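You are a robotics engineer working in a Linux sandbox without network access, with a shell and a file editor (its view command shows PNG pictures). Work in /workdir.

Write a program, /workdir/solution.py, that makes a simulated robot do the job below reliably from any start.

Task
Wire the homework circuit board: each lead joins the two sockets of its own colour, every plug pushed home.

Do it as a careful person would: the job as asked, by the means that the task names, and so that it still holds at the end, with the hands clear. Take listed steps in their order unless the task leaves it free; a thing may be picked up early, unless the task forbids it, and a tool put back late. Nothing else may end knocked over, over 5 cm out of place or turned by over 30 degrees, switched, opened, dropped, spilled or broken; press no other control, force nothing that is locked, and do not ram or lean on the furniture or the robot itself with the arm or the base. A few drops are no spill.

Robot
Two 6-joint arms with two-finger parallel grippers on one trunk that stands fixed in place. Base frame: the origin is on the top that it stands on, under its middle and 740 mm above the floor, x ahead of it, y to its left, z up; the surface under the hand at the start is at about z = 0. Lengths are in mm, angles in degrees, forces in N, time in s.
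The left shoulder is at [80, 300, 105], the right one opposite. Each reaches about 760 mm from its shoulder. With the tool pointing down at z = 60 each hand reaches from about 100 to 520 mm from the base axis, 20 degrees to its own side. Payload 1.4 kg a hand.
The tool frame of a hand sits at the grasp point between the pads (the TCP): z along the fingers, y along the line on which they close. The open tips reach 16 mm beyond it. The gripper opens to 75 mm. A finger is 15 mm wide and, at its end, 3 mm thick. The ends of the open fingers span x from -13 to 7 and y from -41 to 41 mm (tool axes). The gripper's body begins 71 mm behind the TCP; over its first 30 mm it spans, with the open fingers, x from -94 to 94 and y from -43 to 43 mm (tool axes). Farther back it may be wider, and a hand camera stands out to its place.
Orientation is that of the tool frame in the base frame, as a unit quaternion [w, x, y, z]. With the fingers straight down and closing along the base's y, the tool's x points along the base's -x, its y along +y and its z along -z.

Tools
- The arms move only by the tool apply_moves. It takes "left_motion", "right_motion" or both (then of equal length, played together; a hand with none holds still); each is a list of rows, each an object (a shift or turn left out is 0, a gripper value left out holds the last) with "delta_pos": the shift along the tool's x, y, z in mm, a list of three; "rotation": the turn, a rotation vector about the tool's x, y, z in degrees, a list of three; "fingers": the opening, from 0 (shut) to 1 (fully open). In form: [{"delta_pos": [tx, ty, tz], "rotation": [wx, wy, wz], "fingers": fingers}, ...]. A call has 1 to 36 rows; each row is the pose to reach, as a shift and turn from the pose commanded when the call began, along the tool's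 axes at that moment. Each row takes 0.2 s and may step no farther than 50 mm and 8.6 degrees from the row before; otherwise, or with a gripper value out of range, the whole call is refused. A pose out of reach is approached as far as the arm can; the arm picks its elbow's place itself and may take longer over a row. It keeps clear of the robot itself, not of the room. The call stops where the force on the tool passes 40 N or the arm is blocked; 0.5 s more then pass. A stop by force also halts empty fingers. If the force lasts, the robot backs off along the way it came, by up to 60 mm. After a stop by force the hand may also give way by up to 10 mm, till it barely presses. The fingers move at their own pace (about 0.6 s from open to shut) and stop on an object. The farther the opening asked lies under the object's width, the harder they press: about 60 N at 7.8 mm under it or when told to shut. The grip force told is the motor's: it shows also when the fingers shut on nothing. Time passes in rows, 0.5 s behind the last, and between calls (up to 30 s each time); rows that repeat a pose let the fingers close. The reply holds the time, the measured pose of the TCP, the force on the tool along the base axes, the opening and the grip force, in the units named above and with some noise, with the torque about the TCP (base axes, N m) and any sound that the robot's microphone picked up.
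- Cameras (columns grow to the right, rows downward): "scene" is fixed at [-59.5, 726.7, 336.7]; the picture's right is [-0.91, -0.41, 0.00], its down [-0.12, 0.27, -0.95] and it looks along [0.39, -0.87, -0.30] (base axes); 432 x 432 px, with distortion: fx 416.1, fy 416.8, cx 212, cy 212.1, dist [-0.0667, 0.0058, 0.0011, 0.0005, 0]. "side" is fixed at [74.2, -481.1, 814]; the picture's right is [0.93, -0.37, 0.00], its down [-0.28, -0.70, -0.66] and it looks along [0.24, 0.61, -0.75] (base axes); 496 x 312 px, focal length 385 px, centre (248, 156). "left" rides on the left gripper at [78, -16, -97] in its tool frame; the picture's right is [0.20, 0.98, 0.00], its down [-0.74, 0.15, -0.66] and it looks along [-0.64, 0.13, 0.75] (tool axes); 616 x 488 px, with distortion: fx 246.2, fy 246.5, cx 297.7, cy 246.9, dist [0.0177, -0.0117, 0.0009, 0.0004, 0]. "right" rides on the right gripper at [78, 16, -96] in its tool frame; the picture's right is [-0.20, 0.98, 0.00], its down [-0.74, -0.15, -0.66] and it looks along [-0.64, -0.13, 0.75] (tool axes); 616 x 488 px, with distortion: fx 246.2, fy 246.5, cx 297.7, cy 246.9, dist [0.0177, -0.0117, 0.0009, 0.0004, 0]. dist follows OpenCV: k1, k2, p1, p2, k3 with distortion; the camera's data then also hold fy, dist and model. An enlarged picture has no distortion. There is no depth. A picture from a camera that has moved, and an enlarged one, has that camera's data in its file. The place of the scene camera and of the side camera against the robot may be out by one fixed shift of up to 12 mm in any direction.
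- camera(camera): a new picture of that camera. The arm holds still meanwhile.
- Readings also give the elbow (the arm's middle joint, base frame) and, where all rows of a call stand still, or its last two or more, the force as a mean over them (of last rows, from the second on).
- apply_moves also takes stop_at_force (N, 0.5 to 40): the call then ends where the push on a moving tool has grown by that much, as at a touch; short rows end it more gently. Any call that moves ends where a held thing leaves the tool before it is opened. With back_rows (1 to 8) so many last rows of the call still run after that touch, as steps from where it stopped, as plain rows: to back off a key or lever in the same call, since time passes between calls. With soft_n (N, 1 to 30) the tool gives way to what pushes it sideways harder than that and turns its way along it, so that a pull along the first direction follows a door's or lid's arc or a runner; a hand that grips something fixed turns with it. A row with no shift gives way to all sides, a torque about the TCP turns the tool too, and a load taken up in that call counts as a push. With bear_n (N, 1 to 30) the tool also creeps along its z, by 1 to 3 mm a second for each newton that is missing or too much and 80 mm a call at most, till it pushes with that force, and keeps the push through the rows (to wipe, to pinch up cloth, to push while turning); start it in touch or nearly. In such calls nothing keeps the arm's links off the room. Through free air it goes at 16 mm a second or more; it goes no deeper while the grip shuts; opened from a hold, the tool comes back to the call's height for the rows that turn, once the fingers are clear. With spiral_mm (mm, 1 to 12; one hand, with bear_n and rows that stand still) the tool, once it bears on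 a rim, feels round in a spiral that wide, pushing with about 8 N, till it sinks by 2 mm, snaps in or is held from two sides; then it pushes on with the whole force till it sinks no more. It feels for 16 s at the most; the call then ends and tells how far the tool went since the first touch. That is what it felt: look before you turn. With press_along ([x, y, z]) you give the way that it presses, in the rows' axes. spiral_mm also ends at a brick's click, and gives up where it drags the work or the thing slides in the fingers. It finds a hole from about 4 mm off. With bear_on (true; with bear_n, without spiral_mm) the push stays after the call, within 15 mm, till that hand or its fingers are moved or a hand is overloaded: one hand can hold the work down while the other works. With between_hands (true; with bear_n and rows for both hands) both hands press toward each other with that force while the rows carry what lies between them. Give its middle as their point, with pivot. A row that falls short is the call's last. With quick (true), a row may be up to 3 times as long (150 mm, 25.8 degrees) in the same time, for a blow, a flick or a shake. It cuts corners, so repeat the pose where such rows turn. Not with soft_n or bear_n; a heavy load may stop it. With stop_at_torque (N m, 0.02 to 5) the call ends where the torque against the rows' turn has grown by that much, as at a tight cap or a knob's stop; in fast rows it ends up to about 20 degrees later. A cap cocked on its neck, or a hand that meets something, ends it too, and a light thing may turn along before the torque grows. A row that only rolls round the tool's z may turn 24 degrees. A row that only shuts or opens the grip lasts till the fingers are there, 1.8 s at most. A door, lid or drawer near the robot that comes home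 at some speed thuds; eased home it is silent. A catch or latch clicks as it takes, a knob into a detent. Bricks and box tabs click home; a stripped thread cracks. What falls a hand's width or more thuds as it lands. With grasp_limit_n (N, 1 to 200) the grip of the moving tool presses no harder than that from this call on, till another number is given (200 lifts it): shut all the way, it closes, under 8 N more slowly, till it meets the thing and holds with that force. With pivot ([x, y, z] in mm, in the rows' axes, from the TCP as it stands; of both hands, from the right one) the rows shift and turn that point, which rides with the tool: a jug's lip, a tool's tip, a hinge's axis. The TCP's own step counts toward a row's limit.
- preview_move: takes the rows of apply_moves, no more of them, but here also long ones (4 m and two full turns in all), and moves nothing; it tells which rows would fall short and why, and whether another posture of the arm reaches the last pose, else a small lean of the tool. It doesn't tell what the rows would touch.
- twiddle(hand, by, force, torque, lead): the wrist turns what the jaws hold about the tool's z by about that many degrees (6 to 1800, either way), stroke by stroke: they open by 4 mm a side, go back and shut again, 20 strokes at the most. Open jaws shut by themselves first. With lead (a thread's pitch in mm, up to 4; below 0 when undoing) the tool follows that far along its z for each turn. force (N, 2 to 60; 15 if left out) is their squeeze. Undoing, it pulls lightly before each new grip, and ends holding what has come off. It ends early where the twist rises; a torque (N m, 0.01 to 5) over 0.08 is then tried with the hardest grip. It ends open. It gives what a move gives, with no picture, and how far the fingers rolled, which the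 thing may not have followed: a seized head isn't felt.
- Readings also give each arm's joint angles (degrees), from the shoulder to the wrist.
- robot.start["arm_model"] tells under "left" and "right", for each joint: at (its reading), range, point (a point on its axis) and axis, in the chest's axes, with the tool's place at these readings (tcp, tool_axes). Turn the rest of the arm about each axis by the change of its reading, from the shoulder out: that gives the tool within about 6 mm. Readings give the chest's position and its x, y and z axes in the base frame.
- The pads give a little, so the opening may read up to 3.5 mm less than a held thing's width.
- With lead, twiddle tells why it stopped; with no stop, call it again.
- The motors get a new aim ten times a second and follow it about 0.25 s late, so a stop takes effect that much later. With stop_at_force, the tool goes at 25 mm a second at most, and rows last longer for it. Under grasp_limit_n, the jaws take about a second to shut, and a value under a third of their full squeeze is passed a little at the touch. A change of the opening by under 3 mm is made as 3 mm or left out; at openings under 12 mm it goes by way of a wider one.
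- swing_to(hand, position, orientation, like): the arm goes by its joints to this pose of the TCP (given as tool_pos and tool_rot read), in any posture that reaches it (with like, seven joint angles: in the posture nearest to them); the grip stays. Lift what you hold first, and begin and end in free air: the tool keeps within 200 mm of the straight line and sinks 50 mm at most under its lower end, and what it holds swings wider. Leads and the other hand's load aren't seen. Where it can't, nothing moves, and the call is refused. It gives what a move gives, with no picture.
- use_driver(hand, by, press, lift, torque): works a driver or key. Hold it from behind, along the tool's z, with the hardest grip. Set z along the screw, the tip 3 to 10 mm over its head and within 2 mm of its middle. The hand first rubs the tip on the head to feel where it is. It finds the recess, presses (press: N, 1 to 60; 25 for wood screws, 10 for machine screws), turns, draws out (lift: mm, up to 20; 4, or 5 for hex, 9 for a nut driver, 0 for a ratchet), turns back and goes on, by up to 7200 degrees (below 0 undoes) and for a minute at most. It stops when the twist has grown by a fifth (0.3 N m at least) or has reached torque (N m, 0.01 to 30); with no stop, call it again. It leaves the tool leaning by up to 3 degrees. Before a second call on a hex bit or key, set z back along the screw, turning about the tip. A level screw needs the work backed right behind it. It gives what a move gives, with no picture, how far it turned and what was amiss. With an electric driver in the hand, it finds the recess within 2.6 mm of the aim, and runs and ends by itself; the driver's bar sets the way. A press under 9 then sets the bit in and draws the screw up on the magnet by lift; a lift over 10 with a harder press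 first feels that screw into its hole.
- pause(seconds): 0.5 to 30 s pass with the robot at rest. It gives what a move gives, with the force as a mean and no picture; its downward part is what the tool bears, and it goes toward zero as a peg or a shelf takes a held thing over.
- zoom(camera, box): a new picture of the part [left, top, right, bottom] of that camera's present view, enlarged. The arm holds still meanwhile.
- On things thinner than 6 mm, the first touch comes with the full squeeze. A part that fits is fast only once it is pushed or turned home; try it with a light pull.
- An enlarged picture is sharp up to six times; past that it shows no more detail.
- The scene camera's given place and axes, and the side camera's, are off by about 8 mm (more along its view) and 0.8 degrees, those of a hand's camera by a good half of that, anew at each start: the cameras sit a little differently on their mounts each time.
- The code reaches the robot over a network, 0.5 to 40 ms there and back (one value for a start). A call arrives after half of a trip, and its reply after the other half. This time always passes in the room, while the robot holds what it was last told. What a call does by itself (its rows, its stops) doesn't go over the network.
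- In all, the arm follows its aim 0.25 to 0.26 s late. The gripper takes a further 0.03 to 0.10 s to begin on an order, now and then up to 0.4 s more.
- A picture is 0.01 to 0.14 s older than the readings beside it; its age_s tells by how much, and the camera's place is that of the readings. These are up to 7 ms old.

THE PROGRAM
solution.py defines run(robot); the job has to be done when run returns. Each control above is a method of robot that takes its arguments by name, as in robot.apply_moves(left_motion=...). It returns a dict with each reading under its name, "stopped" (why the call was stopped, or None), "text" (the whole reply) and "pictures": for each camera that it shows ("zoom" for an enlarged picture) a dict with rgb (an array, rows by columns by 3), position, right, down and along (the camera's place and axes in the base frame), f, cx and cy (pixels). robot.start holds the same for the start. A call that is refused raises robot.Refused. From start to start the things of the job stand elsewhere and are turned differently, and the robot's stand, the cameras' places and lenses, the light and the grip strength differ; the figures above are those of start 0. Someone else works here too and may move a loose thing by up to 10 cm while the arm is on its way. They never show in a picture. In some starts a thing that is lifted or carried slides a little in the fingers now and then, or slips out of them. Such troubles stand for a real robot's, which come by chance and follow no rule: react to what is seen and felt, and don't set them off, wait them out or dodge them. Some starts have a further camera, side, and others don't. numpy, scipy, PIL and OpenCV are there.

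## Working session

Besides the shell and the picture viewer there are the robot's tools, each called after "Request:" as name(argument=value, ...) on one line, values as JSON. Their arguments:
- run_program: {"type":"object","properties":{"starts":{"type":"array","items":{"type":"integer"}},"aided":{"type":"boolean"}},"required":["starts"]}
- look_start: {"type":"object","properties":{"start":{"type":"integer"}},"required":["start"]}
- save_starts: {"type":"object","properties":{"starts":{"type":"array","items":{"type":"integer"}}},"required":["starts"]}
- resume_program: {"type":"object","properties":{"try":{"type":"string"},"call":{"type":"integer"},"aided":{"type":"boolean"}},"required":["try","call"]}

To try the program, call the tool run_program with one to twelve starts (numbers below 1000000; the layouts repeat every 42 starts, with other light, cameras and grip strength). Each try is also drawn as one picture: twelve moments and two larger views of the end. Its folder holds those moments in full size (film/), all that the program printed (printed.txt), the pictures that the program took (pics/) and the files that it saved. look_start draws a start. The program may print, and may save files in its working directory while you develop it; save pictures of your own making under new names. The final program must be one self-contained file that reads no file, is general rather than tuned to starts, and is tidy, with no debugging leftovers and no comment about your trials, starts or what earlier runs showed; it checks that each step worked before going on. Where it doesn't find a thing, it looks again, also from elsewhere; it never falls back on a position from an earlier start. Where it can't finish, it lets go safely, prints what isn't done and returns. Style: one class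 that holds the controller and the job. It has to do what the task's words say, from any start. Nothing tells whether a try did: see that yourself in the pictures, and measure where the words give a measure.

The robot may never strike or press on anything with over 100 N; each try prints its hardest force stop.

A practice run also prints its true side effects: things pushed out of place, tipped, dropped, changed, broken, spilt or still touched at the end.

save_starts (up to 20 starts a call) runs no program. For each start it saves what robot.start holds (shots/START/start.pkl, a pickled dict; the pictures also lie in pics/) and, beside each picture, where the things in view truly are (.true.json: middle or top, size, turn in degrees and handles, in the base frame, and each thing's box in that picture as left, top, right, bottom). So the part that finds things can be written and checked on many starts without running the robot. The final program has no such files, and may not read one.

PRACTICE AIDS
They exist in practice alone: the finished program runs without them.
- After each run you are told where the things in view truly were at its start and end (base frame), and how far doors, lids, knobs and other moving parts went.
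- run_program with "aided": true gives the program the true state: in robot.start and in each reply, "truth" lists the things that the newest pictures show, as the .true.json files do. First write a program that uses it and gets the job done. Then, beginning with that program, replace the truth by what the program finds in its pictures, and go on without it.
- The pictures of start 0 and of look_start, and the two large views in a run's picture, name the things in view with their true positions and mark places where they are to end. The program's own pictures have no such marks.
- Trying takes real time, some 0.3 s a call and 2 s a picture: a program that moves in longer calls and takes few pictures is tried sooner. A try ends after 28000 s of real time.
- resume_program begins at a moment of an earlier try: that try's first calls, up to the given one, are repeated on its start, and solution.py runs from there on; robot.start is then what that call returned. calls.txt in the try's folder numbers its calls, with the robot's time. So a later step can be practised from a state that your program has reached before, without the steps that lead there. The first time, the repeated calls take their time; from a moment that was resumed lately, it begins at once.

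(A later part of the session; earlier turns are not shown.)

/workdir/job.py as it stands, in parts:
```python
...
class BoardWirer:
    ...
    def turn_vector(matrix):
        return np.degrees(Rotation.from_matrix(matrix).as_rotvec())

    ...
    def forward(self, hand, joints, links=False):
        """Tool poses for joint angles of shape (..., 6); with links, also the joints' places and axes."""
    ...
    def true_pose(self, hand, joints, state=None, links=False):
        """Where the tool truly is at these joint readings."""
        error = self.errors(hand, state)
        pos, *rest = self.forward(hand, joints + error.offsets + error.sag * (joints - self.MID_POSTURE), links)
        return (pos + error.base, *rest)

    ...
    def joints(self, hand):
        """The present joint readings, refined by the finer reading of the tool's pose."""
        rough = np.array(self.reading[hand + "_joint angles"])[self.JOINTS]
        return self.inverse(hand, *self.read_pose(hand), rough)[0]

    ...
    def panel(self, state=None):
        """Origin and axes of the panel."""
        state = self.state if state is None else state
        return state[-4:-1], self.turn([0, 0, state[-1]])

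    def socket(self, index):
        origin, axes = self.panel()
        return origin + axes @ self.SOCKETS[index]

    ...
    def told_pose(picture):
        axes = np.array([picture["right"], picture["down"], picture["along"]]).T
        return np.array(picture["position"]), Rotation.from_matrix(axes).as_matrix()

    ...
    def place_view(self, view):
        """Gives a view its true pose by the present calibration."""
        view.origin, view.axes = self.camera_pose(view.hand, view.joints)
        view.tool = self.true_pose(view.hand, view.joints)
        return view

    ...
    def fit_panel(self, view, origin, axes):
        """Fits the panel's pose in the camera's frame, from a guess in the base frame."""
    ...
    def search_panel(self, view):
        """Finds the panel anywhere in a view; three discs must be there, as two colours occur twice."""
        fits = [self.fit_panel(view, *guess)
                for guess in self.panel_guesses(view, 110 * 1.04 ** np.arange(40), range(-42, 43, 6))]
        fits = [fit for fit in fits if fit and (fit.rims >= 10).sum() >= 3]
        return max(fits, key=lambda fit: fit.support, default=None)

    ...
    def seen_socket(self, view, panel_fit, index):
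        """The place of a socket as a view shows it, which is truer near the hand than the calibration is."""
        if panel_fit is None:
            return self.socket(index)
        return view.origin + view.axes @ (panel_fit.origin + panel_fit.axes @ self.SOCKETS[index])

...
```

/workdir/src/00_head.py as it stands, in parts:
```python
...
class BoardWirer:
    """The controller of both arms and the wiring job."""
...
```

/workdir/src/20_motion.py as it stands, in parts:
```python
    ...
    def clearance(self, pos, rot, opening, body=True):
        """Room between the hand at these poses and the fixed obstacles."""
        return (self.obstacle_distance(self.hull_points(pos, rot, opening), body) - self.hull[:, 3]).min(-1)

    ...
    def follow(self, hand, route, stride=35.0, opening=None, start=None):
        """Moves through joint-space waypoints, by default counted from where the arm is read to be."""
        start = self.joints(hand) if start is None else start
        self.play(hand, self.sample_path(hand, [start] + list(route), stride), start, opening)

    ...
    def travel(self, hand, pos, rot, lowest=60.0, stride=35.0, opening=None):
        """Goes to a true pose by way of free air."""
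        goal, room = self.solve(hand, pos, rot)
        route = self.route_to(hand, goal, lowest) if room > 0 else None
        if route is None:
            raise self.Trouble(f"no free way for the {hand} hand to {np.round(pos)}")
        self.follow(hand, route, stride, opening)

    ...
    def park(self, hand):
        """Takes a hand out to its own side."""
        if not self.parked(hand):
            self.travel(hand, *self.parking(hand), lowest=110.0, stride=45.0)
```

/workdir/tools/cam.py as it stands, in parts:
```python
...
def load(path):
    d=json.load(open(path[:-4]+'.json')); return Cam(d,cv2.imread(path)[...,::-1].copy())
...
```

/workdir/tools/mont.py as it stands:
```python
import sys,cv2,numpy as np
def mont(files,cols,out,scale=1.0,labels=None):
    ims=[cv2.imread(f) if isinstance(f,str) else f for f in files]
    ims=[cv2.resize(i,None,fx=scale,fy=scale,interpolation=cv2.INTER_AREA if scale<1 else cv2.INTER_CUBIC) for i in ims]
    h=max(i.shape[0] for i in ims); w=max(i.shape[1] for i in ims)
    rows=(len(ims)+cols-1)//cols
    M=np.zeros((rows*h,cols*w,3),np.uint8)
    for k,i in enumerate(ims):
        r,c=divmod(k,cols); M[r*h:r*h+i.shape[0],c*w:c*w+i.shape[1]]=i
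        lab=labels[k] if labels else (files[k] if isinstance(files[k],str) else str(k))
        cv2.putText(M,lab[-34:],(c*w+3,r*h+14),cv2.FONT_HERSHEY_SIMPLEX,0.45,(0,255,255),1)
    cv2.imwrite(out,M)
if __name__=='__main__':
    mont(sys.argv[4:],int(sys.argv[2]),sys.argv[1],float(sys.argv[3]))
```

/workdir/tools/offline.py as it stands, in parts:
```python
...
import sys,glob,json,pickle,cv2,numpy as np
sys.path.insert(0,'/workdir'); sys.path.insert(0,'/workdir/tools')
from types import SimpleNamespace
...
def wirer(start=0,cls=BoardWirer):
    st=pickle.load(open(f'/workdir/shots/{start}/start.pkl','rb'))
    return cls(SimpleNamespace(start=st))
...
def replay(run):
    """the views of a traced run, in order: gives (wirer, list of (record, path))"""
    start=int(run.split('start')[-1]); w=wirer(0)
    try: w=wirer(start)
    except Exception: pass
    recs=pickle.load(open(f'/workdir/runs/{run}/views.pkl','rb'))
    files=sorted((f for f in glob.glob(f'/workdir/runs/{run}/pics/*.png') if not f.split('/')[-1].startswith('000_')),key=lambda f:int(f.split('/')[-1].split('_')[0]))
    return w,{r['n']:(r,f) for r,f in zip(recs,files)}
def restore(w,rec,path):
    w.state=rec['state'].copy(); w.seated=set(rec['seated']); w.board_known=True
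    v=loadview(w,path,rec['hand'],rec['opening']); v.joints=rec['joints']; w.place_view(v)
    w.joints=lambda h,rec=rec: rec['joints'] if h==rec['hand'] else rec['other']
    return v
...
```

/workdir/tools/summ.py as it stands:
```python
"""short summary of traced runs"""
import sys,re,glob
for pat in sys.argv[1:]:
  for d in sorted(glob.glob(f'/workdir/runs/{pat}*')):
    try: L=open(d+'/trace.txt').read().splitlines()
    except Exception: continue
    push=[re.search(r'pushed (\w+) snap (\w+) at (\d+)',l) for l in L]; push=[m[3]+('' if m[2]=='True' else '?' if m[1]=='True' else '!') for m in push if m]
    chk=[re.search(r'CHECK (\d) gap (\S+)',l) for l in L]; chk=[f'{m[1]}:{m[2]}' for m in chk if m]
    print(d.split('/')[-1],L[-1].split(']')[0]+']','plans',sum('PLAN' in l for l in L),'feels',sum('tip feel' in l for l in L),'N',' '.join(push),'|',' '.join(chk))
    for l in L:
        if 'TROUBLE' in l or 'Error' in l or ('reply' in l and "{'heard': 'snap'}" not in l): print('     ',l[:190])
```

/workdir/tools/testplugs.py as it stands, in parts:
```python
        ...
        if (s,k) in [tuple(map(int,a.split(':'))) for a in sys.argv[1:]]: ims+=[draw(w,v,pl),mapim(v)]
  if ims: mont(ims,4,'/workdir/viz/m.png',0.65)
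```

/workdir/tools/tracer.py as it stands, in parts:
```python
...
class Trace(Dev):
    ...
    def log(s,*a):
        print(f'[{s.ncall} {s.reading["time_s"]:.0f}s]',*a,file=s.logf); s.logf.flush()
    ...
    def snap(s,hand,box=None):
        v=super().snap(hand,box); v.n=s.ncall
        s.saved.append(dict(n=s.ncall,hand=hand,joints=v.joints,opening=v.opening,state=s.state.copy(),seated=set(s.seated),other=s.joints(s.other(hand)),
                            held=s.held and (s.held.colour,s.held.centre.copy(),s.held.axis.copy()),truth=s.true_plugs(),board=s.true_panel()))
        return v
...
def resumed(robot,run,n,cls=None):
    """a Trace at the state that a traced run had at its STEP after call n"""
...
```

```bash
cd /workdir && python3 tools/summ.py 019 | cut -c1-200; grep -B3 -m2 "TROUBLE the holding" runs/019_start2/trace.txt | cut -c1-170; grep -B3 "TROUBLE the holding" runs/019_start2/trace.txt | grep -E "push|touch" | tail -10 | cut -c1-150
```

```text
019_start1 [550 893s] plans 10 feels 12 N 17 13 9 13 25? 9 21 13 24? | 3:-1.2 7:-1.6 4:-0.5 2:-0.7 6:1.7 1:-1.0 5:-0.8 0:-0.7 0:-0.6 1:-1.1 2:-0.7 3:-1.1 4:-0.7 5:-0.6 6:1.9 7:6.5 7:1.9 0:-0.8 1:-1.3 
      [371 614s]     reply None {'right hand out of reach, approached as far as the arm can': 'row 1 (row 1: the arm would meet the other arm; short by 8.0 mm and 0.0 degrees)'}
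019_start2 [742 1202s] plans 17 feels 13 N 13 9 13 13 9 13 13 | 3:-1.5 7:-1.7 6:-3.1 1:-2.7 5:-0.2 0:-0.3 2:-0.0
      [58 90s] TROUBLE the holding hand did not come to rest on the board
      [233 376s] TROUBLE the holding hand did not come to rest on the board
      [267 428s] TROUBLE the holding hand did not come to rest on the board
      [301 480s] TROUBLE the holding hand did not come to rest on the board
      [384 614s] TROUBLE the blue plug cannot be pushed in as it is held
      [658 1073s] TROUBLE the holding hand did not come to rest on the board
      [693 1126s] TROUBLE the holding hand did not come to rest on the board
      [732 1182s] TROUBLE the holding hand did not come to rest on the board
019_start3 [519 815s] plans 11 feels 11 N 9 13 13 13 9 13 13 13 | 3:-1.6 7:-1.2 4:-0.7 2:-1.2 6:-1.1 1:-1.1 5:0.2 0:-0.3 0:-0.6 1:-1.1 2:-0.5 3:-1.4 4:-0.8 5:-0.2 6:-1.0 7:-2.6
      [228 361s] TROUBLE the fingers did not close on the red plug alone
019_start4 [650 1108s] plans 13 feels 11 N 9 9 9 13 9 13 | 4:-0.8 2:3.6 2:3.2 2:5.6 2:6.2 6:-1.3 1:-1.7 5:-0.1 0:-0.3
      [69 105s] TROUBLE the board has moved
      [117 180s] TROUBLE the board has moved
      [167 254s] TROUBLE the board has moved
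      [333 547s]     reply stopped in row 5 (right hand): the force on the tool passed its limit at 40 N (the readings are from after the stop); the commanded pose is now the measured one {}
      [333 547s] TROUBLE the right hand was stopped: stopped in row 5 (right hand): the force on the tool passed its limit at 40 N (the readings are from after the stop); the commanded pose is now
      [335 550s]     reply None {'left hand out of reach, approached as far as the arm can': 'row 1 (row 1: joint 5 at its end (1 is at the shoulder); short by 7.0 mm and 2.0 degrees)'}
      [369 621s]     reply stopped in row 8 (right hand): the force on the tool passed its limit at 40 N (the readings are from after the stop); the commanded pose is now the measured one {}
      [369 621s] TROUBLE the right hand was stopped: stopped in row 8 (right hand): the force on the tool passed its limit at 40 N (the readings are from after the stop); the commanded pose is now
      [371 624s]     reply None {'left hand out of reach, approached as far as the arm can': 'row 1 (row 1: joint 5 at its end (1 is at the shoulder); short by 7.0 mm and 2.0 degrees)'}
      [404 694s]     reply stopped in row 9 (right hand): the force on the tool passed its limit at 40 N (the readings are from after the stop); the commanded pose is now the measured one {}
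      [404 694s] TROUBLE the right hand was stopped: stopped in row 9 (right hand): the force on the tool passed its limit at 40 N (the readings are from after the stop); the commanded pose is now
      [406 698s]     reply None {'left hand out of reach, approached as far as the arm can': 'row 1 (row 1: joint 5 at its end (1 is at the shoulder); short by 8.0 mm and 3.0 degrees)'}
      [639 1085s] TROUBLE the black plug is not where it was seen
      [650 1108s] TROUBLE the black plug is not where it was seen
019_start5 [540 879s] plans 10 feels 11 N 17 13 9 9 17 13 13 13 25? | 3:-1.3 7:-1.2 4:-0.8 2:-0.6 6:-1.1 1:-1.4 5:-0.2 0:-0.3 0:-0.4 1:-0.9 2:-0.5 3:-1.9 4:6.6 5:-0.3 6:-0.8 7:-3.2 4:-3.2 0:-0.3 1:-0.
019_start6 [437 684s] plans 11 feels 6 N 13 9 13 13 9 | 3:-1.7 6:-0.7 1:-1.1 5:-0.3 0:-0.4
      [98 161s]     reply stopped in row 4 (right hand): the held thing left the tool; the commanded pose is now the measured one {}
      [98 161s] TROUBLE the right hand was stopped: stopped in row 4 (right hand): the held thing left the tool; the commanded pose is now the measured one
      [105 175s] TROUBLE no hand can take a black plug where it lies
      [108 179s] TROUBLE no hand can take a black plug where it lies
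      [122 203s]     reply None {'right hand out of reach, approached as far as the arm can': "row 1 (row 1: the arm would meet the robot's body; short by 5.0 mm and 0.0 degrees)"}
      [123 204s]     reply None {'right hand out of reach, approached as far as the arm can': "row 1 (row 1: the arm would meet the robot's body; short by 5.0 mm and 0.0 degrees)"}
      [126 206s]     reply None {'right hand out of reach, approached as far as the arm can': "row 1 (row 1: the arm would meet the robot's body; short by 5.0 mm and 0.0 degrees)"}
      [127 207s]     reply None {'right hand out of reach, approached as far as the arm can': "row 1 (row 1: the arm would meet the robot's body; short by 5.0 mm and 0.0 degrees)"}
      [131 211s] TROUBLE the fingers did not close on the red plug alone
      [141 224s]     reply None {'right hand out of reach, approached as far as the arm can': "row 2 (row 2: the arm would meet the robot's body; short by 8.0 mm and 0.0 degrees)"}
      [142 225s]     reply None {'right hand out of reach, approached as far as the arm can': "row 1 (row 1: the arm would meet the robot's body; short by 5.0 mm and 0.0 degrees)"}
      [144 226s]     reply None {'right hand out of reach, approached as far as the arm can': "row 3 (row 3: the arm would meet the robot's body; short by 8.0 mm and 0.0 degrees)"}
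      [145 227s]     reply None {'right hand out of reach, approached as far as the arm can': "row 1 (row 1: the arm would meet the robot's body; short by 5.0 mm and 0.0 degrees)"}
      [146 228s]     reply None {'right hand out of reach, approached as far as the arm can': "row 1 (row 1: the arm would meet the robot's body; short by 4.0 mm and 0.0 degrees)"}
      [150 232s] TROUBLE the fingers did not close on the red plug alone
      [159 244s]     reply None {'right hand out of reach, approached as far as the arm can': "row 1 (row 1: the arm would meet the robot's body; short by 5.0 mm and 0.0 degrees)"}
      [160 245s]     reply None {'right hand out of reach, approached as far as the arm can': "row 1 (row 1: the arm would meet the robot's body; short by 5.0 mm and 0.0 degrees)"}
      [162 247s]     reply None {'right hand out of reach, approached as far as the arm can': "row 4 (row 4: the arm would meet the robot's body; short by 5.0 mm and 0.0 degrees)"}
      [163 247s]     reply None {'right hand out of reach, approached as far as the arm can': "row 1 (row 1: the arm would meet the robot's body; short by 6.0 mm and 0.0 degrees)"}
      [164 248s]     reply None {'right hand out of reach, approached as far as the arm can': "row 1 (row 1: the arm would meet the robot's body; short by 5.0 mm and 0.0 degrees)"}
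      [168 252s] TROUBLE the fingers did not close on the red plug alone
      [391 615s] TROUBLE the fingers did not close on the yellow plug alone
      [437 684s] TROUBLE no hand can take a black plug where it lies
[51 76s]   socket moved [-1.4 -1.5 -1.6] vs filtered [-0.1 -0.2 -1.6] lean [-0.  -0.3]
[51 76s]   push 3 roll 0.0 holder [  18. -154.   36.] hd -255 tilt 60 force 32 cost 3.6
[56 86s]   touch right off [-2.4  2.5  2.5] F [2.0, -0.2, 1.0]
[58 90s] TROUBLE the holding hand did not come to rest on the board
--
[226 362s]   socket moved [ 0.9 -0.4 -0.2] vs filtered [ 0.  -0.  -0.2] lean [-0.  -0.2]
[226 362s]   push 4 roll 0.0 holder [  18. -154.   36.] hd -255 tilt 60 force 32 cost 2.9
[231 371s]   touch right off [-1.5  2.1  1.1] F [-1.6, -0.1, -0.8]
[233 376s] TROUBLE the holding hand did not come to rest on the board
[260 415s]   push 4 roll 0.0 holder [  18. -154.   36.] hd -255 tilt 60 force 32 cost 2.9
[265 423s]   touch right off [-0.3 -0.7  1.3] F [-2.8, -0.1, -1.4]
[294 468s]   push 4 roll 0.0 holder [  18. -154.   36.] hd -255 tilt 60 force 32 cost 2.9
[299 476s]   touch right off [-0.9  2.3  0.8] F [-1.8, -0.8, -0.8]
[651 1060s]   push 4 roll 0.0 holder [  18. -154.   36.] hd -255 tilt 60 force 32 cost 2.9
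[656 1069s]   touch right off [-0.9  2.   0.4] F [-0.2, 0.2, 0.9]
[685 1112s]   push 4 roll 0.0 holder [  18. -154.   36.] hd -255 tilt 60 force 32 cost 2.9
[691 1122s]   touch right off [-0.3  1.   2.2] F [-2.9, -0.4, -0.6]
[725 1169s]   push 4 roll 0.0 holder [  18. -154.   36.] hd -255 tilt 60 force 32 cost 2.9
[730 1178s]   touch right off [-0.4  0.8  0.6] F [0.3, 0.5, 1.6]
```

```bash
cd /workdir && awk -F'[][ ]' '$2>=36 && $2<=84' runs/019_start4/trace.txt | grep -v -E "survey|inspect" | cut -c1-170; echo; awk -F'[][ ]' '$2>=285 && $2<=345' runs/019_start4/trace.txt | grep -v -E "survey|inspect" | cut -c1-170; echo;  awk -F'[][ ]' '$2>=628' runs/019_start4/trace.txt | cut -c1-190
```

```text
[37 56s] PLAN black [308. 204.] right flip 0.0 tilt 35.0 ahead 11.2 open 25.0 cost 0.0 land None
[43 70s]   low look [308.8 204.5   5.8] 77 sup 0.97
[46 73s]   touch right off [-1.  -0.9  1.6] F [-1.4, -3.8, -1.2]
[48 75s]   picked w 10.9 58.4 held [-0.9 -0.  13.5]
[49 75s]   held change along 1.6 up -1.3 side 0.3 pitch -0.2 tip 2.2 looks 1
[51 80s]   held change along -0.0 up -0.0 side -0.0 pitch -0.0 tip 0.0 looks 2
[52 80s]   socket moved [-23.    2.7   1.5] vs filtered [-0.  -0.   1.4] lean [-0.  -0.1]
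[54 85s]   held change along -0.0 up -0.0 side -0.0 pitch -0.0 tip 0.0 looks 3
[55 85s]   socket moved [14.9 -1.3 -0.5] vs filtered [ 0.9 -0.1 -0.5] lean [-0.1 -0.2]
[57 90s]   held change along -0.0 up 0.0 side -0.0 pitch 0.0 tip 0.0 looks 4
[58 90s]   socket moved [-4.   0.4  0.2] vs filtered [-0.3  0.   0.2] lean [ 0.  -0.2]
[58 90s]   push 3 roll 15.0 holder [ 15. 123.  36.] hd -60 tilt 52 force 32 cost 2.9
[62 98s]   touch left off [ 0.8 -5.5  1.6] F [-1.7, -0.3, 0.2]
[64 102s]   holding [  6.8 116.2  29.1] F [1.0, 0.3, 28.8] turn [-0.1  1.8 -0.7]
[66 104s]   held change along -0.0 up 0.0 side -0.0 pitch 0.0 tip 0.0 looks 5
[68 105s]   held change along 0.0 up 0.0 side -0.0 pitch 0.0 tip 0.0 looks 6
[69 105s]   socket moved [14.4 -3.5 -1.2] vs filtered [ 0.9 -0.3 -1.1] lean [-0.1 -0.6]
[69 105s] TROUBLE the board has moved
[78 124s]   touch right off [ 0.2 -0.6  4.7] F [-1.6, -1.9, -0.9]
[80 126s] STEP seated []

[286 449s]   touch right off [-1.9  2.8  8. ] F [2.6, 3.7, 0.6]
[288 453s]   holding [ 11.4 -84.   25.4] F [0.1, -2.1, 23.2] turn [-2.7  1.6 -0.7]
[290 456s]   held change along -0.0 up -0.1 side -0.0 pitch -0.2 tip 0.2 looks 3
[292 458s]   held change along -0.0 up 0.1 side -0.0 pitch 0.2 tip 0.2 looks 4
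[293 458s]   socket moved [ 1.1  0.3 -0.5] vs filtered [ 0.1  0.  -0.4] lean [ 0.  -0.6]
[295 460s]   socket moved [1.  0.5 0.2] vs filtered [0.1 0.  0.2] lean [ 0.  -0.2]
[295 460s]     tip touch [0.8 0.9 6.8] axis [-0.  -0.1] F [-6.  2. -2.] lag 22
[296 465s]     tip feel_ [-0.1 -1.8  1.1] axis [-0.2  0. ] F [-1. -1.  1.] lag 22
[297 470s]     tip feel_ [5.1 0.6 0.9] axis [0.3 1.2] F [-2.  0. -1.] lag 18
[298 475s]     reply None {'heard': 'snap'}
[299 476s]     tip push_ [15.2 -0.1 -0.7] axis [-0.3 -0.6] F [-1. -1.  0.] lag 2
[299 476s]    pushed True snap True at 9 N
[309 492s] CHECK 2 gap 3.6 fit 202 rim 19 true gap -0.6 board [396.9 160.5] 11.0
[309 492s] STEP seated [2, 4]
[313 504s]   socket moved [ 0.1  2.  -1.1] vs filtered [-0.   0.1 -1.1] lean [-0.  -0.3]
[315 505s]   socket moved [-10.4   0.5  -0.1] vs filtered [-0.6 -0.1 -0.1] lean [-0.  -0.2]
[317 506s]   socket moved [ 5.8  0.2 -0.6] vs filtered [ 0.4  0.  -0.6] lean [-0.  -0.4]
[320 508s]   held change along 3.1 up -0.4 side 0.3 pitch -0.5 tip 3.2 looks 1
[324 516s]   touch left off [-1.1 -3.4  1.9] F [-3.3, -3.2, -0.6]
[326 519s]   holding [  7.2 150.9  29.6] F [1.6, -0.2, 30.5] turn [-1.   2.1 -0.5]
[326 519s]     tip push_ [13.6 -1.1  0.8] axis [ 0.2 -0.3] F [2. 1. 0.] lag 3
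[327 524s]     tip push_ [15.6 -1.3  2.4] axis [-0.2 -0.1] F [-9. -1.  0.] lag 61
[328 528s]     tip push_ [15.8 -1.   2.6] axis [-0.2 -0.4] F [-10.   1.   1.] lag 88
[329 533s]     tip push_ [15.3 -0.8  3.5] axis [-0.6 -0.3] F [-14.   4.   4.] lag 115
[330 537s]     tip push_ [15.6 -0.7  3.2] axis [-0.3 -0.7] F [-29. -10.  -3.] lag 141
[331 541s]     tip push_ [17.7 -1.1  3.7] axis [-0.7 -0.1] F [-21.   4.   2.] lag 160
[332 545s]     tip push_ [18.9 -1.2  5.5] axis [-0.7  0.1] F [-19.  10.   4.] lag 178
[333 547s]     reply stopped in row 5 (right hand): the force on the tool passed its limit at 40 N (the readings are from after the stop); the commanded pose is now the m
[333 547s] TROUBLE the right hand was stopped: stopped in row 5 (right hand): the force on the tool passed its limit at 40 N (the readings are from after the stop); the c
[335 550s]     reply None {'left hand out of reach, approached as far as the arm can': 'row 1 (row 1: joint 5 at its end (1 is at the shoulder); short by 7.0 mm and 2.0 d

[632 1070s] CHECK 0 gap -0.3 fit 129 rim 19 true gap -0.2 board [398.9 160.5] 11.0
[632 1070s] STEP seated [0, 1, 2, 4, 5, 6]
[634 1073s] survey left [332. 179. 150.] black(332,175,88|0.89)
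[635 1073s]   inspect black [332. 175.] -> [331.9 175.8   5.6] 85 score 1.10 lead 0.69 sup 1.00 true [318.4 168.    6. ] 82 tilt 90
[635 1073s] PLAN black [332. 176.] right flip 0.0 tilt 30.0 ahead 10.0 open 19.0 cost 1.0 land None
[639 1085s]   inspect black [332. 176.] -> [320.6 197.3   5.9] 67 score 0.80 lead 0.33 sup 0.74 true [318.4 168.    6. ] 82 tilt 90
[639 1085s] TROUBLE the black plug is not where it was seen
[641 1087s] STEP seated [0, 1, 2, 4, 5, 6]
[645 1096s] survey left [328. 178. 149.] black(332,175,87|1.00)
[646 1096s]   inspect black [332. 175.] -> [331.9 175.7   5.6] 85 score 1.10 lead 0.67 sup 1.00 true [318.4 168.    6. ] 82 tilt 90
[646 1096s] PLAN black [332. 176.] right flip 0.0 tilt 35.0 ahead 8.2 open 25.0 cost 0.8 land None
[650 1108s]   inspect black [332. 176.] -> [325.1 185.9   6. ] -29 score 0.66 lead 0.04 sup 0.65 true [318.4 168.    6. ] 82 tilt 90
[650 1108s] TROUBLE the black plug is not where it was seen
```

```bash
cd /workdir && python3 - <<'EOF'
p='/workdir/tools/offline.py'; s=open(p).read()
s=s.replace("""    try: w=wirer(start)
    except Exception: pass
""","""    try: w=BoardWirer(SimpleNamespace(start=pickle.load(open(f'/workdir/runs/{run}/points.pkl','rb'))[0]['start']))
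    except Exception: w=wirer(start)
""")
open(p,'w').write(s)
EOF
cat > /tmp/e3.py <<'EOF'
import sys; sys.path.insert(0,'/workdir/tools')
from offline import *
run=sys.argv[1]; w,V=replay(run); ref=int(sys.argv[2]); st=V[ref][0]['state']; hand=V[ref][0]['hand']
i=w.HANDS.index(hand); print('off',st[i*18:i*18+6],'cam',st[i*18+6:i*18+12],'sag',st[i*18+12:i*18+15],'base',st[i*18+15:i*18+18],'panel',st[-4:],V[ref][0]['board'])
for n,(rec,p) in V.items():
    if 'zoom' in p or rec['hand']!=hand or n>int(sys.argv[3]): continue
    v=restore(w,rec,p); fit=w.fit_panel(v,*w.panel()) or w.search_panel(v)
    if fit is None: print(n,None); continue
    w.state=st.copy(); w.place_view(v); k=w.seen_socket(v,fit,3); Ax=v.axes@fit.axes; A=w.panel()[1]
    print(n,'sock',(k-w.socket(3))@A,'turn',w.turn_vector(A.T@Ax),'tool',(v.tool[0]-w.socket(3))@A,'q',v.joints.round(),fit.support)
EOF
python3 /tmp/e3.py 019_start4 52 320
```

```text
off [ 0.8  0.  -0.4 -4.5 -1.1 -0.6] cam [ 1.2  2.1  0.3 -0.7 -0.3 -0.1] sag [ 0.4 -0.1 -0.6] base [-0.7  0.2  0.5] panel [412.5 168.5  44.   12.1] (array([396.9, 160.5,  44. ]), 11.0)
7 sock [ 1.3 -1.4 -0.9] turn [ 0.  -0.6  0.2] tool [-216.3 -280.3  186.4] q [ 45. -25. 106.  65. 104.  20.] 198
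9 sock [-1.6  0.4 -0.3] turn [0.2 0.3 0.1] tool [-129.9  -98.7   68.2] q [ 56.  37.  58.  82. 104.  55.] 232
11 sock [-1.1 -1.  -0.1] turn [-0.1  0.3  0.2] tool [ -94.2 -103.1   64.1] q [ 60.  40.  56.  83. 128.  83.] 177
13 sock [-0.6 -0.8  0. ] turn [ 0.3 -0.5 -0.3] tool [-151.9 -130.    71.5] q [54. 33. 63. 82. 93.  9.] 144
15 sock [ 1.  -1.3 -0.7] turn [-0.1  0.4 -0.3] tool [ -92.7 -141.4   65.9] q [ 50.  10. 105.  28. 100.  11.] 235
17 sock [-0.7 -0.   0.6] turn [0.  0.4 0.1] tool [-111.6  -63.8   49.6] q [ 61.  34.  69.  61. 114.  47.] 229
19 sock [ 0.3 -2.3  0.4] turn [ 0.1  0.1 -0. ] tool [-159.7 -165.7  107. ] q [ 56.  18.  77.  83. 115.  73.] 157
52 sock [-21.7   8.1   3.3] turn [ 0.1 -0.1  0.9] tool [-77.5  -2.7  39.9] q [56. 59. 26. 80. 93. 52.] 230
55 sock [-25.1  10.7   9.6] turn [ 1.6 -3.5  3.4] tool [-101.5    4.    42.2] q [58. 51. 40. 73. 93. 53.] 74
58 sock [-12.3   5.1   1.7] turn [0.1 0.2 0.5] tool [-88.1  -2.   38.8] q [57. 53. 37. 74. 94. 53.] 208
69 sock [ 1.3 -1.3 -0.8] turn [-0.1  0.7 -0.4] tool [-67.6   2.5  21.4] q [ 60.  39.  71.  39. 108.  48.] 234
103 sock [-16.5   7.1   2.4] turn [0.2 0.1 0.7] tool [-79.6  -6.   37.9] q [56. 56. 33. 76. 93. 52.] 217
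106 sock [-11.2   4.8   1.7] turn [0.2 0.1 0.4] tool [-96.3   3.4  41.9] q [58. 53. 38. 74. 93. 53.] 207
117 sock [ 1.2 -1.4 -0.4] turn [-0.1  0.6 -0.4] tool [-64.5   1.4  22.6] q [ 60.  40.  70.  40. 108.  48.] 236
153 sock [-18.1   7.5   2.8] turn [0.2 0.  0.8] tool [-78.5  -5.   40.2] q [56. 56. 31. 77. 94. 52.] 224
156 sock [-9.2  4.3  1.4] turn [0.2 0.1 0.3] tool [-98.2   4.1  39.8] q [58. 52. 39. 73. 94. 52.] 207
167 sock [ 1.4 -1.4 -0.2] turn [-0.1  0.7 -0.4] tool [-63.1   3.   22.6] q [ 60.  39.  71.  38. 108.  48.] 240
208 sock [-1.4  0.7 -0.3] turn [ 0.6 -0.6  0.2] tool [-217.  -277.7  107.2] q [40.  4. 94. 84. 90. -3.] 79
260 sock [-1.1  2.  -1.8] turn [ 0.1 -0.3  0.4] tool [-266.4 -331.7  109.7] q [ 32. -18. 113.  79.  94.  18.] 143
313 sock [-0.4  0.6  0.1] turn [ 0.   0.4 -0.1] tool [-51.9  35.3  39.8] q [ 61.  52.  44.  55. 108.  50.] 232
315 sock [-10.3   3.    1.5] turn [-0.1  0.3  0.2] tool [-30.1  39.7  32.2] q [ 60.  58.  35.  57. 108.  49.] 226
317 sock [-3.9  2.   0.7] turn [-0.   0.6  0. ] tool [-37.9  42.    5.1] q [ 61.  56.  43.  51. 108.  49.] 220
```

```bash
cd /workdir && cat > /tmp/e4.py <<'EOF'
import sys; sys.path.insert(0,'/workdir/tools')
from offline import *
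from mont import mont
w,V=replay('019_start4'); ims=[]
for n in (17,52,58,69,103,313,315):
    rec,p=V[n]; d=json.load(open(p[:-4]+'.json')); hand='right'
    place,axes=w.told_pose(d); rot=axes@w.mounts[hand][1].T; pos=place-rot@w.mounts[hand][0]
    P,R,pl,ax=w.forward(hand,rec['joints'],links=True); print(n,p.split('/')[-1],'miss',P-pos,w.turn_vector(R@rot.T),'elbow',pl[2],'wrist',pl[3],pl[4],'age',d.get('age_s'),[ (t[0],t[1]) for t in rec['truth'] if t[1][2]>20 and t[0]=='black'], rec['held'] and P+R@rec['held'][1])
    if n in (52,315): ims.append(p)
mont(ims,2,'viz/m.png',0.9)
EOF
python3 /tmp/e4.py
```

```text
17 020_right.png miss [0. 0. 0.] [-0.  0. -0.] elbow [ 139.5 -154.2  325. ] wrist [260.5  67.1 328.1] [288.3 118.1 267.6] age 0.041 [] None
52 064_right.png miss [-0. -0. -0.] [ 0. -0. -0.] elbow [197.7 -95.9 241.2] wrist [331.3 102.1 322.4] [363.5 149.9 261.4] age 0.052 [('black', array([350.3, 169. ,  64. ]))] [336.2 150.4  67.2]
58 072_right.png miss [0. 0. 0.] [-0.  0.  0.] elbow [ 186.5 -105.5  262.4] wrist [320.4 100.2 320.7] [351.9 148.6 259.8] age 0.038 [('black', array([330.3, 169. ,  65. ]))] [326.1 148.9  65.4]
69 085_right.png miss [0. 0. 0.] [-0.  0. -0.] elbow [ 152.5 -138.3  310.2] wrist [276.9  79.1 280.6] [312.6 141.5 237.3] age 0.04 [('black', array([344. , 176.9,  54. ]))] [352.  160.1  45.6]
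103 125_right.png miss [-0. -0.  0.] [ 0. -0. -0.] elbow [ 194.  -103.1  253.8] wrist [331.1  98.  320. ] [363.4 145.6 258.9] age 0.042 [('black', array([341.5, 165.1,  63. ]))] [335.8 146.5  65.3]
313 354_right.png miss [0. 0. 0.] [-0.  0. -0.] elbow [ 169.8 -100.7  268.3] wrist [290.4 118.  303.4] [324.4 179.8 257.9] age 0.049 [] None
315 356_right.png miss [0. 0. 0.] [-0.  0. -0.] elbow [182.1 -89.3 245.5] wrist [306.2 124.9 294.2] [342.1 186.7 250.3] age 0.045 [] None
```

```bash
cd /workdir && cat > solution.py <<'EOF'
import sys; sys.path.insert(0,'/workdir/tools')
from tracer import *
def run(robot):
    s=resumed(robot,'019_start4',309); h='right'; s.park('left'); st=s.state.copy(); A=s.panel()[1]
    Q=[[60,39,71,39,108,48],[58,45,55,60,100,50],[56,50,44,70,93,52],[56,55,34,76,93,52],[56,59,26,80,93,52],[53,59,28,80,93,50],[56,55,34,76,93,52],[56,50,44,70,93,52],[46,50,44,70,93,42],[46,52,30,80,93,42],[62,40,30,85,100,55]]
    s.travel(h,*s.true_pose(h,np.array([60,30,71,50,108,48.])))
    for q in Q:
        q=np.array(q,float); P,R=s.true_pose(h,q)
        if s.clearance(P,R,26.)<8: s.log('skip',q,s.clearance(P,R,26.)); continue
        s.follow(h,[q],stride=15.); v=s.snap(h); fit=s.fit_panel(v,*s.panel()) or s.search_panel(v); r=s.reading
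        s.log(r['right_joint angles'],s.joints(h),'F',r['right_ft_force'],'el',r['right_elbow'],'chest',r['chest position'],r['chest axes'][0],'\n     ',fit and (s.seen_socket(v,fit,3)-s.socket(3))@A,fit and s.turn_vector(A.T@v.axes@fit.axes))
    robot.camera(camera='scene')
EOF
```

```text
(no output)
```

Request:
resume_program(try="019_start4", call=309, aided=true)

```text
start 4: the program ran to its end; ended at 521 s after 24 calls; force stops 0; side effects: none; picture: runs/020_start4/film.png
truly, at the start (base frame, mm): yellow test lead middle [217.0, 159.0, 7.0]; yellow banana plug middle [159.0, 274.0, 6.0], turned 18.0 degrees; yellow banana plug middle [198.0, 286.0, 6.0], turned 18.0 degrees; blue test lead middle [247.0, 80.0, 6.0]; blue banana plug middle [214.0, 204.0, 6.0], turned 4.0 degrees; blue banana plug middle [255.0, 207.0, 6.0], turned 4.0 degrees; red test lead middle [290.0, -210.0, 5.0]; red banana plug middle [174.0, -197.0, 6.0], turned 74.0 degrees; red banana plug middle [185.0, -158.0, 6.0], turned 74.0 degrees; black test lead middle [285.0, 81.0, 3.0]; black banana plug middle [295.0, 201.0, 6.0], turned -13.0 degrees; black banana plug middle [334.0, 191.0, 6.0], turned -13.0 degrees; homework circuit board middle [446.0, 170.0, 62.0], turned -79.0 degrees; yellow fish t-shirt middle [426.0, 628.0, 32.0], its own corners (two of the hem, then the upper outer ends) [[408.0, 619.0, 21.0], [429.0, 613.0, 1.0], [445.0, 688.0, 1.0], [450.0, 523.0, 8.0]], the middle of its top edge [488.0, 624.0, 1.0], 19% lying open
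truly, at the end (base frame, mm): yellow test lead middle [215.0, 158.0, 6.0]; yellow banana plug middle [159.0, 273.0, 6.0], turned 18.0 degrees; yellow banana plug middle [198.0, 286.0, 6.0], turned 18.0 degrees; blue test lead middle [214.0, 80.0, 5.0]; blue banana plug middle [217.0, 204.0, 6.0], turned -6.0 degrees; blue banana plug middle [254.0, 204.0, 6.0], turned -12.0 degrees; red test lead middle [367.0, 162.0, 32.0]; red banana plug middle [376.0, 219.0, 45.0], turned -79.0 degrees; red banana plug middle [391.0, 138.0, 45.0], turned -79.0 degrees; black test lead middle [236.0, 107.0, 8.0]; black banana plug middle [315.0, 216.0, 7.0], turned -70.0 degrees; black banana plug middle [316.0, 167.0, 6.0], turned -23.0 degrees; homework circuit board middle [446.0, 170.0, 62.0], turned -79.0 degrees; yellow fish t-shirt middle [426.0, 628.0, 32.0], its own corners (two of the hem, then the upper outer ends) [[408.0, 619.0, 21.0], [429.0, 613.0, 1.0], [445.0, 688.0, 1.0], [450.0, 523.0, 8.0]], the middle of its top edge [488.0, 624.0, 1.0], 19% lying open
```

```bash
cd /workdir && cat runs/020_start4/trace.txt | cut -c1-220
```

```text
[314 503s] [59.7, 39.3, 0.0, 70.1, 39.9, 108.0, 48.1] [ 59.7  39.3  70.1  39.8 108.   48.1] F [-0.9, 0.4, 0.4] el [154.1, -138.1, 309.1] chest [-0.0, 0.0, 105.1] [1.0, 0.0, 0.0] 
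      [ 1.9 -0.4 -0.8] [-0.1  0.4 -0.2]
[316 505s] [58.1, 45.4, 0.0, 54.6, 59.6, 100.2, 49.8] [ 58.   45.4  54.7  59.5 100.2  49.8] F [-4.6, -7.6, -2.3] el [169.9, -123.9, 289.9] chest [-0.0, 0.0, 105.1] [1.0, 0.0, 0.0] 
      [ 1.8  0.1 -1.9] [-0.   0.4 -0.2]
[318 506s] [56.1, 49.9, 0.0, 43.9, 70.2, 93.3, 52.0] [56.1 50.  43.7 70.2 93.3 51.9] F [-5.9, -8.6, -2.8] el [184.1, -116.1, 275.1] chest [-0.0, 0.0, 105.1] [1.0, 0.0, 0.0] 
      [-4.5  3.3 -1.5] [0.  0.3 0.2]
[320 507s] [55.9, 53.8, 0.0, 36.7, 74.5, 92.7, 52.2] [55.9 53.7 36.8 74.3 92.7 52.2] F [-5.4, -6.9, -1.7] el [191.0, -107.0, 261.1] chest [-0.0, 0.0, 105.1] [1.0, 0.0, 0.0] 
      [-10.8   4.8  -0.2] [-0.   0.2  0.5]
[322 507s] [56.3, 59.6, 0.0, 24.7, 80.8, 93.2, 52.3] [56.3 59.4 25.3 80.5 93.2 52.4] F [-4.4, -4.6, -2.4] el [198.1, -94.0, 238.9] chest [-0.0, 0.0, 105.1] [1.0, 0.0, 0.0] 
      [-19.2   7.3   0.8] [-0.1 -0.1  0.8]
[324 510s] [52.8, 58.7, 0.0, 29.4, 79.3, 93.0, 49.7] [52.8 58.7 29.3 79.3 92.9 49.6] F [2.8, 4.6, 1.2] el [208.0, -103.9, 241.9] chest [-0.0, 0.0, 105.1] [1.0, 0.0, 0.0] 
      [-18.1   7.4   1.3] [-0.  -0.   0.9]
[326 513s] [55.9, 55.8, 0.0, 33.0, 76.7, 92.8, 51.8] [55.9 55.9 32.8 76.8 92.8 51.8] F [-0.3, -0.3, -1.9] el [193.8, -103.2, 252.9] chest [-0.0, 0.0, 105.1] [1.0, 0.0, 0.0] 
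      [-14.9   7.2   0.5] [0.  0.1 0.8]
[328 514s] [55.4, 49.7, 0.0, 44.1, 69.6, 92.6, 51.6] [55.4 49.6 44.2 69.5 92.7 51.7] F [4.7, 4.2, 0.6] el [185.9, -118.0, 275.9] chest [-0.0, 0.0, 105.1] [1.0, 0.0, 0.0] 
      [-6.3  5.1 -0.5] [0.1 0.2 0.5]
[328 514s] skip [46. 50. 44. 70. 93. 42.] 3.7506475655606364
[330 516s] [46.4, 52.6, 0.0, 28.0, 81.2, 93.2, 42.2] [46.4 52.6 28.1 81.1 93.2 42.2] F [5.1, 5.4, 1.6] el [217.8, -133.9, 265.0] chest [-0.0, 0.0, 105.1] [1.0, 0.0, 0.0] 
      [-19.3   7.6   0.8] [-0.1 -0.2  0.9]
[332 520s] [61.6, 39.8, 0.0, 31.0, 84.7, 99.6, 55.0] [61.6 39.9 31.  84.6 99.6 55. ] F [4.3, 8.0, 4.5] el [150.1, -133.9, 308.1] chest [-0.0, 0.0, 105.1] [1.0, 0.0, 0.0] 
      [-1.8  1.2  0.4] [ 0.2 -0.3  0. ]
```

```bash
cd /workdir && awk -F'[][ ]' '($2>=82 && $2<=150) || ($2>=378 && $2<=395)' runs/019_start6/trace.txt | grep -v -E "reply None|STEP" | cut -c1-175; grep -B9 "TROUBLE the fingers" runs/019_start3/trace.txt | cut -c1-175;  grep -B7 "TROUBLE the blue" runs/019_start2/trace.txt | cut -c1-175
```

```text
[82 136s]   inspect black [347. 171.] -> [347.2 171.4   5.7] 54 score 1.20 lead 0.83 sup 1.00 true [337.6 175.8   6. ] 53 tilt 90
[82 136s] PLAN black [347. 171.] right flip 0.0 tilt 40.0 ahead 15.5 open 19.0 cost 2.4 land None
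[86 150s]   inspect black [347. 171.] -> [346.7 172.3   5.9] 46 score 0.73 lead 0.45 sup 0.61 true [337.6 175.8   6. ] 53 tilt 90
[88 152s]   low look [344.2 173.1   5.7] 54 sup 0.68
[92 155s]   touch right off [1.7 3.7 0.2] F [1.8, 3.6, -0.3]
[96 159s]   touch right off [-0.4 -0.4  0.1] F [0.7, 2.7, 0.7]
[98 161s]     reply stopped in row 4 (right hand): the held thing left the tool; the commanded pose is now the measured one {}
[98 161s] TROUBLE the right hand was stopped: stopped in row 4 (right hand): the held thing left the tool; the commanded pose is now the measured one
[104 175s] survey left [290. 225. 150.] blue(230,154,90|1.06) blue(271,153,89|1.04) black(355,173,61|0.70)
[105 175s]   inspect black [355. 173.] -> [355.3 173.9   5.7] 59 score 1.17 lead 0.88 sup 1.00 true [345.9 177.6   6. ] 58 tilt 90
[105 175s] TROUBLE no hand can take a black plug where it lies
[107 179s] survey left [354. 174. 151.] black(355,173,59|0.99)
[108 179s]   inspect black [355. 173.] -> [355.4 173.2   5.6] 58 score 1.17 lead 0.86 sup 0.97 true [345.9 177.6   6. ] 58 tilt 90
[108 179s] TROUBLE no hand can take a black plug where it lies
[110 184s] survey left [289. 221. 151.] blue(230,154,90|1.01) blue(271,153,90|1.00) black(354,173,60|0.84)
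[112 187s] survey left [227.  38. 149.] yellow(197,186,92|0.81) red(210,-227,-170|0.95) blue(229,154,88|0.95) blue(270,153,86|0.79) black(354,173,52|0.82)
[115 194s] survey right [ 209. -224.  152.] red(218,-267,-170|1.19) red(211,-228,-170|1.18)
[116 194s]   inspect red [ 218. -267.] -> [ 218.  -267.2    5.8] -170 score 1.26 lead 1.00 sup 0.94 true [ 212.9 -262.2    6. ] -169 tilt 90
[117 194s]   inspect red [ 211. -228.] -> [ 211.  -227.5    5.8] -170 score 1.24 lead 1.00 sup 0.94 true [ 205.9 -222.3    6. ] -170 tilt 90
[117 194s] PLAN red [ 218. -267.] right flip 180.0 tilt 2.0 ahead 0.0 open 25.0 cost 3.4 land (array([ 220., -165.,   16.]), 250)
[119 201s]   inspect red [ 218. -267.] -> [ 216.3 -265.9    5.9] -170 score 1.19 lead 0.93 sup 0.90 true [ 212.9 -262.2    6. ] -169 tilt 90
[121 202s]   low look [ 215.9 -265.6    5.9] -170 sup 0.90
[124 204s]   touch right off [-1.4 -1.1 39.6] F [-0.5, -0.3, -2.1]
[128 208s]   touch right off [ 2.1  0.1 21.2] F [-0.4, 1.2, -1.3]
[131 211s] TROUBLE the fingers did not close on the red plug alone
[134 215s] survey right [ 209. -228.  151.] red(218,-267,-170|1.19) red(212,-227,-170|1.18)
[135 215s]   inspect red [ 218. -267.] -> [ 218.1 -266.9    5.8] -170 score 1.25 lead 1.00 sup 0.94 true [ 212.9 -262.2    6. ] -169 tilt 90
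[136 215s]   inspect red [ 212. -227.] -> [ 211.1 -227.2    5.9] -170 score 1.24 lead 1.00 sup 0.94 true [ 205.9 -222.3    6. ] -170 tilt 90
[136 215s] PLAN red [ 218. -267.] right flip 180.0 tilt 2.0 ahead 0.0 open 19.0 cost 4.3 land (array([ 255., -165.,   16.]), -86)
[138 222s]   inspect red [ 218. -267.] -> [ 216.6 -265.9    5.9] -170 score 1.19 lead 0.93 sup 0.90 true [ 212.9 -262.2    6. ] -169 tilt 90
[140 223s]   low look [ 216.3 -265.5    5.9] -170 sup 0.90
[143 225s]   touch right off [-1.4  0.4 30.7] F [-0.2, -0.2, -3.2]
[147 229s]   touch right off [ 5.7  0.5 15.1] F [0.3, -0.1, -3.1]
[150 232s] TROUBLE the fingers did not close on the red plug alone
[379 604s]   inspect yellow [295. 119.] -> [293.8 119.4   6.1] 11 score 1.14 lead 0.67 sup 1.00 true [287.1 123.2   6. ] 12 tilt 90
[381 606s]   low look [292.5 119.    6. ] 12 sup 1.00
[384 608s]   touch left off [ 2.7 -1.3  3. ] F [-0.5, 1.1, 1.3]
[388 612s]   touch left off [-0.5 -1.7  0.7] F [1.0, 0.4, 0.2]
[391 615s] TROUBLE the fingers did not close on the yellow plug alone
[393 618s] survey left [288. 225. 151.] yellow(305,117,9|1.23)
[394 618s]   inspect yellow [305. 117.] -> [304.8 117.1   6. ] 9 score 1.27 lead 0.90 sup 1.00 true [297.1 121.3   6. ] 10 tilt 90
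[394 618s] PLAN yellow [305. 117.] left flip 0.0 tilt 35.0 ahead 14.2 open 25.0 cost 1.4 land None
[207 331s] CHECK 4 gap -0.7 fit 231 rim 20 true gap 0.1 board [426.3  73.2] -6.0
[207 331s] STEP seated [3, 4, 7]
[210 337s] survey right [ 279. -266.  151.] red(300,-243,-106|1.23)
[211 337s]   inspect red [ 300. -243.] -> [ 300.8 -243.1    5.8] -106 score 1.30 lead 1.00 sup 1.00 true [ 288.8 -254.8    6. ] 72 tilt 90
[211 337s] PLAN red [ 301. -243.] left flip 0.0 tilt 40.0 ahead 12.5 open 25.0 cost 0.3 land None
[215 349s]   inspect red [ 301. -243.] -> [ 297.5 -258.2    6.9] -107 score 1.02 lead 0.53 sup 1.00 true [ 288.8 -254.8    6. ] 72 tilt 90
[217 350s]   low look [ 297.  -252.9    7.1] -107 sup 1.00
[220 353s]   touch left off [-1.4 -1.8 12.9] F [1.7, -1.7, 1.1]
[225 357s]   touch left off [ 0.4 -0.8 -4.6] F [3.6, -8.1, -0.7]
[228 361s] TROUBLE the fingers did not close on the red plug alone
[368 593s] PLAN blue [269. 207.] right flip 0.0 tilt 35.0 ahead 11.2 open 25.0 cost 0.1 land None
[372 604s]   inspect blue [269. 207.] -> [268.3 216.4   6.1] 89 score 0.95 lead 0.96 sup 0.87 true [260.1 209.    6. ] 91 tilt 90
[374 606s]   low look [267.2 212.9   5.3] 87 sup 0.90
[377 609s]   touch right off [1.7 2.2 4.2] F [-0.2, -0.9, 0.6]
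[381 612s]   touch right off [-0.  -1.8 -0.4] F [-2.9, -3.8, 0.0]
[383 614s]   picked w 11.2 54.4 held [-5.5  0.  16.7]
[384 614s]   held change along -6.3 up 1.2 side 0.0 pitch 3.4 tip 7.0 looks 1
[384 614s] TROUBLE the blue plug cannot be pushed in as it is held
```

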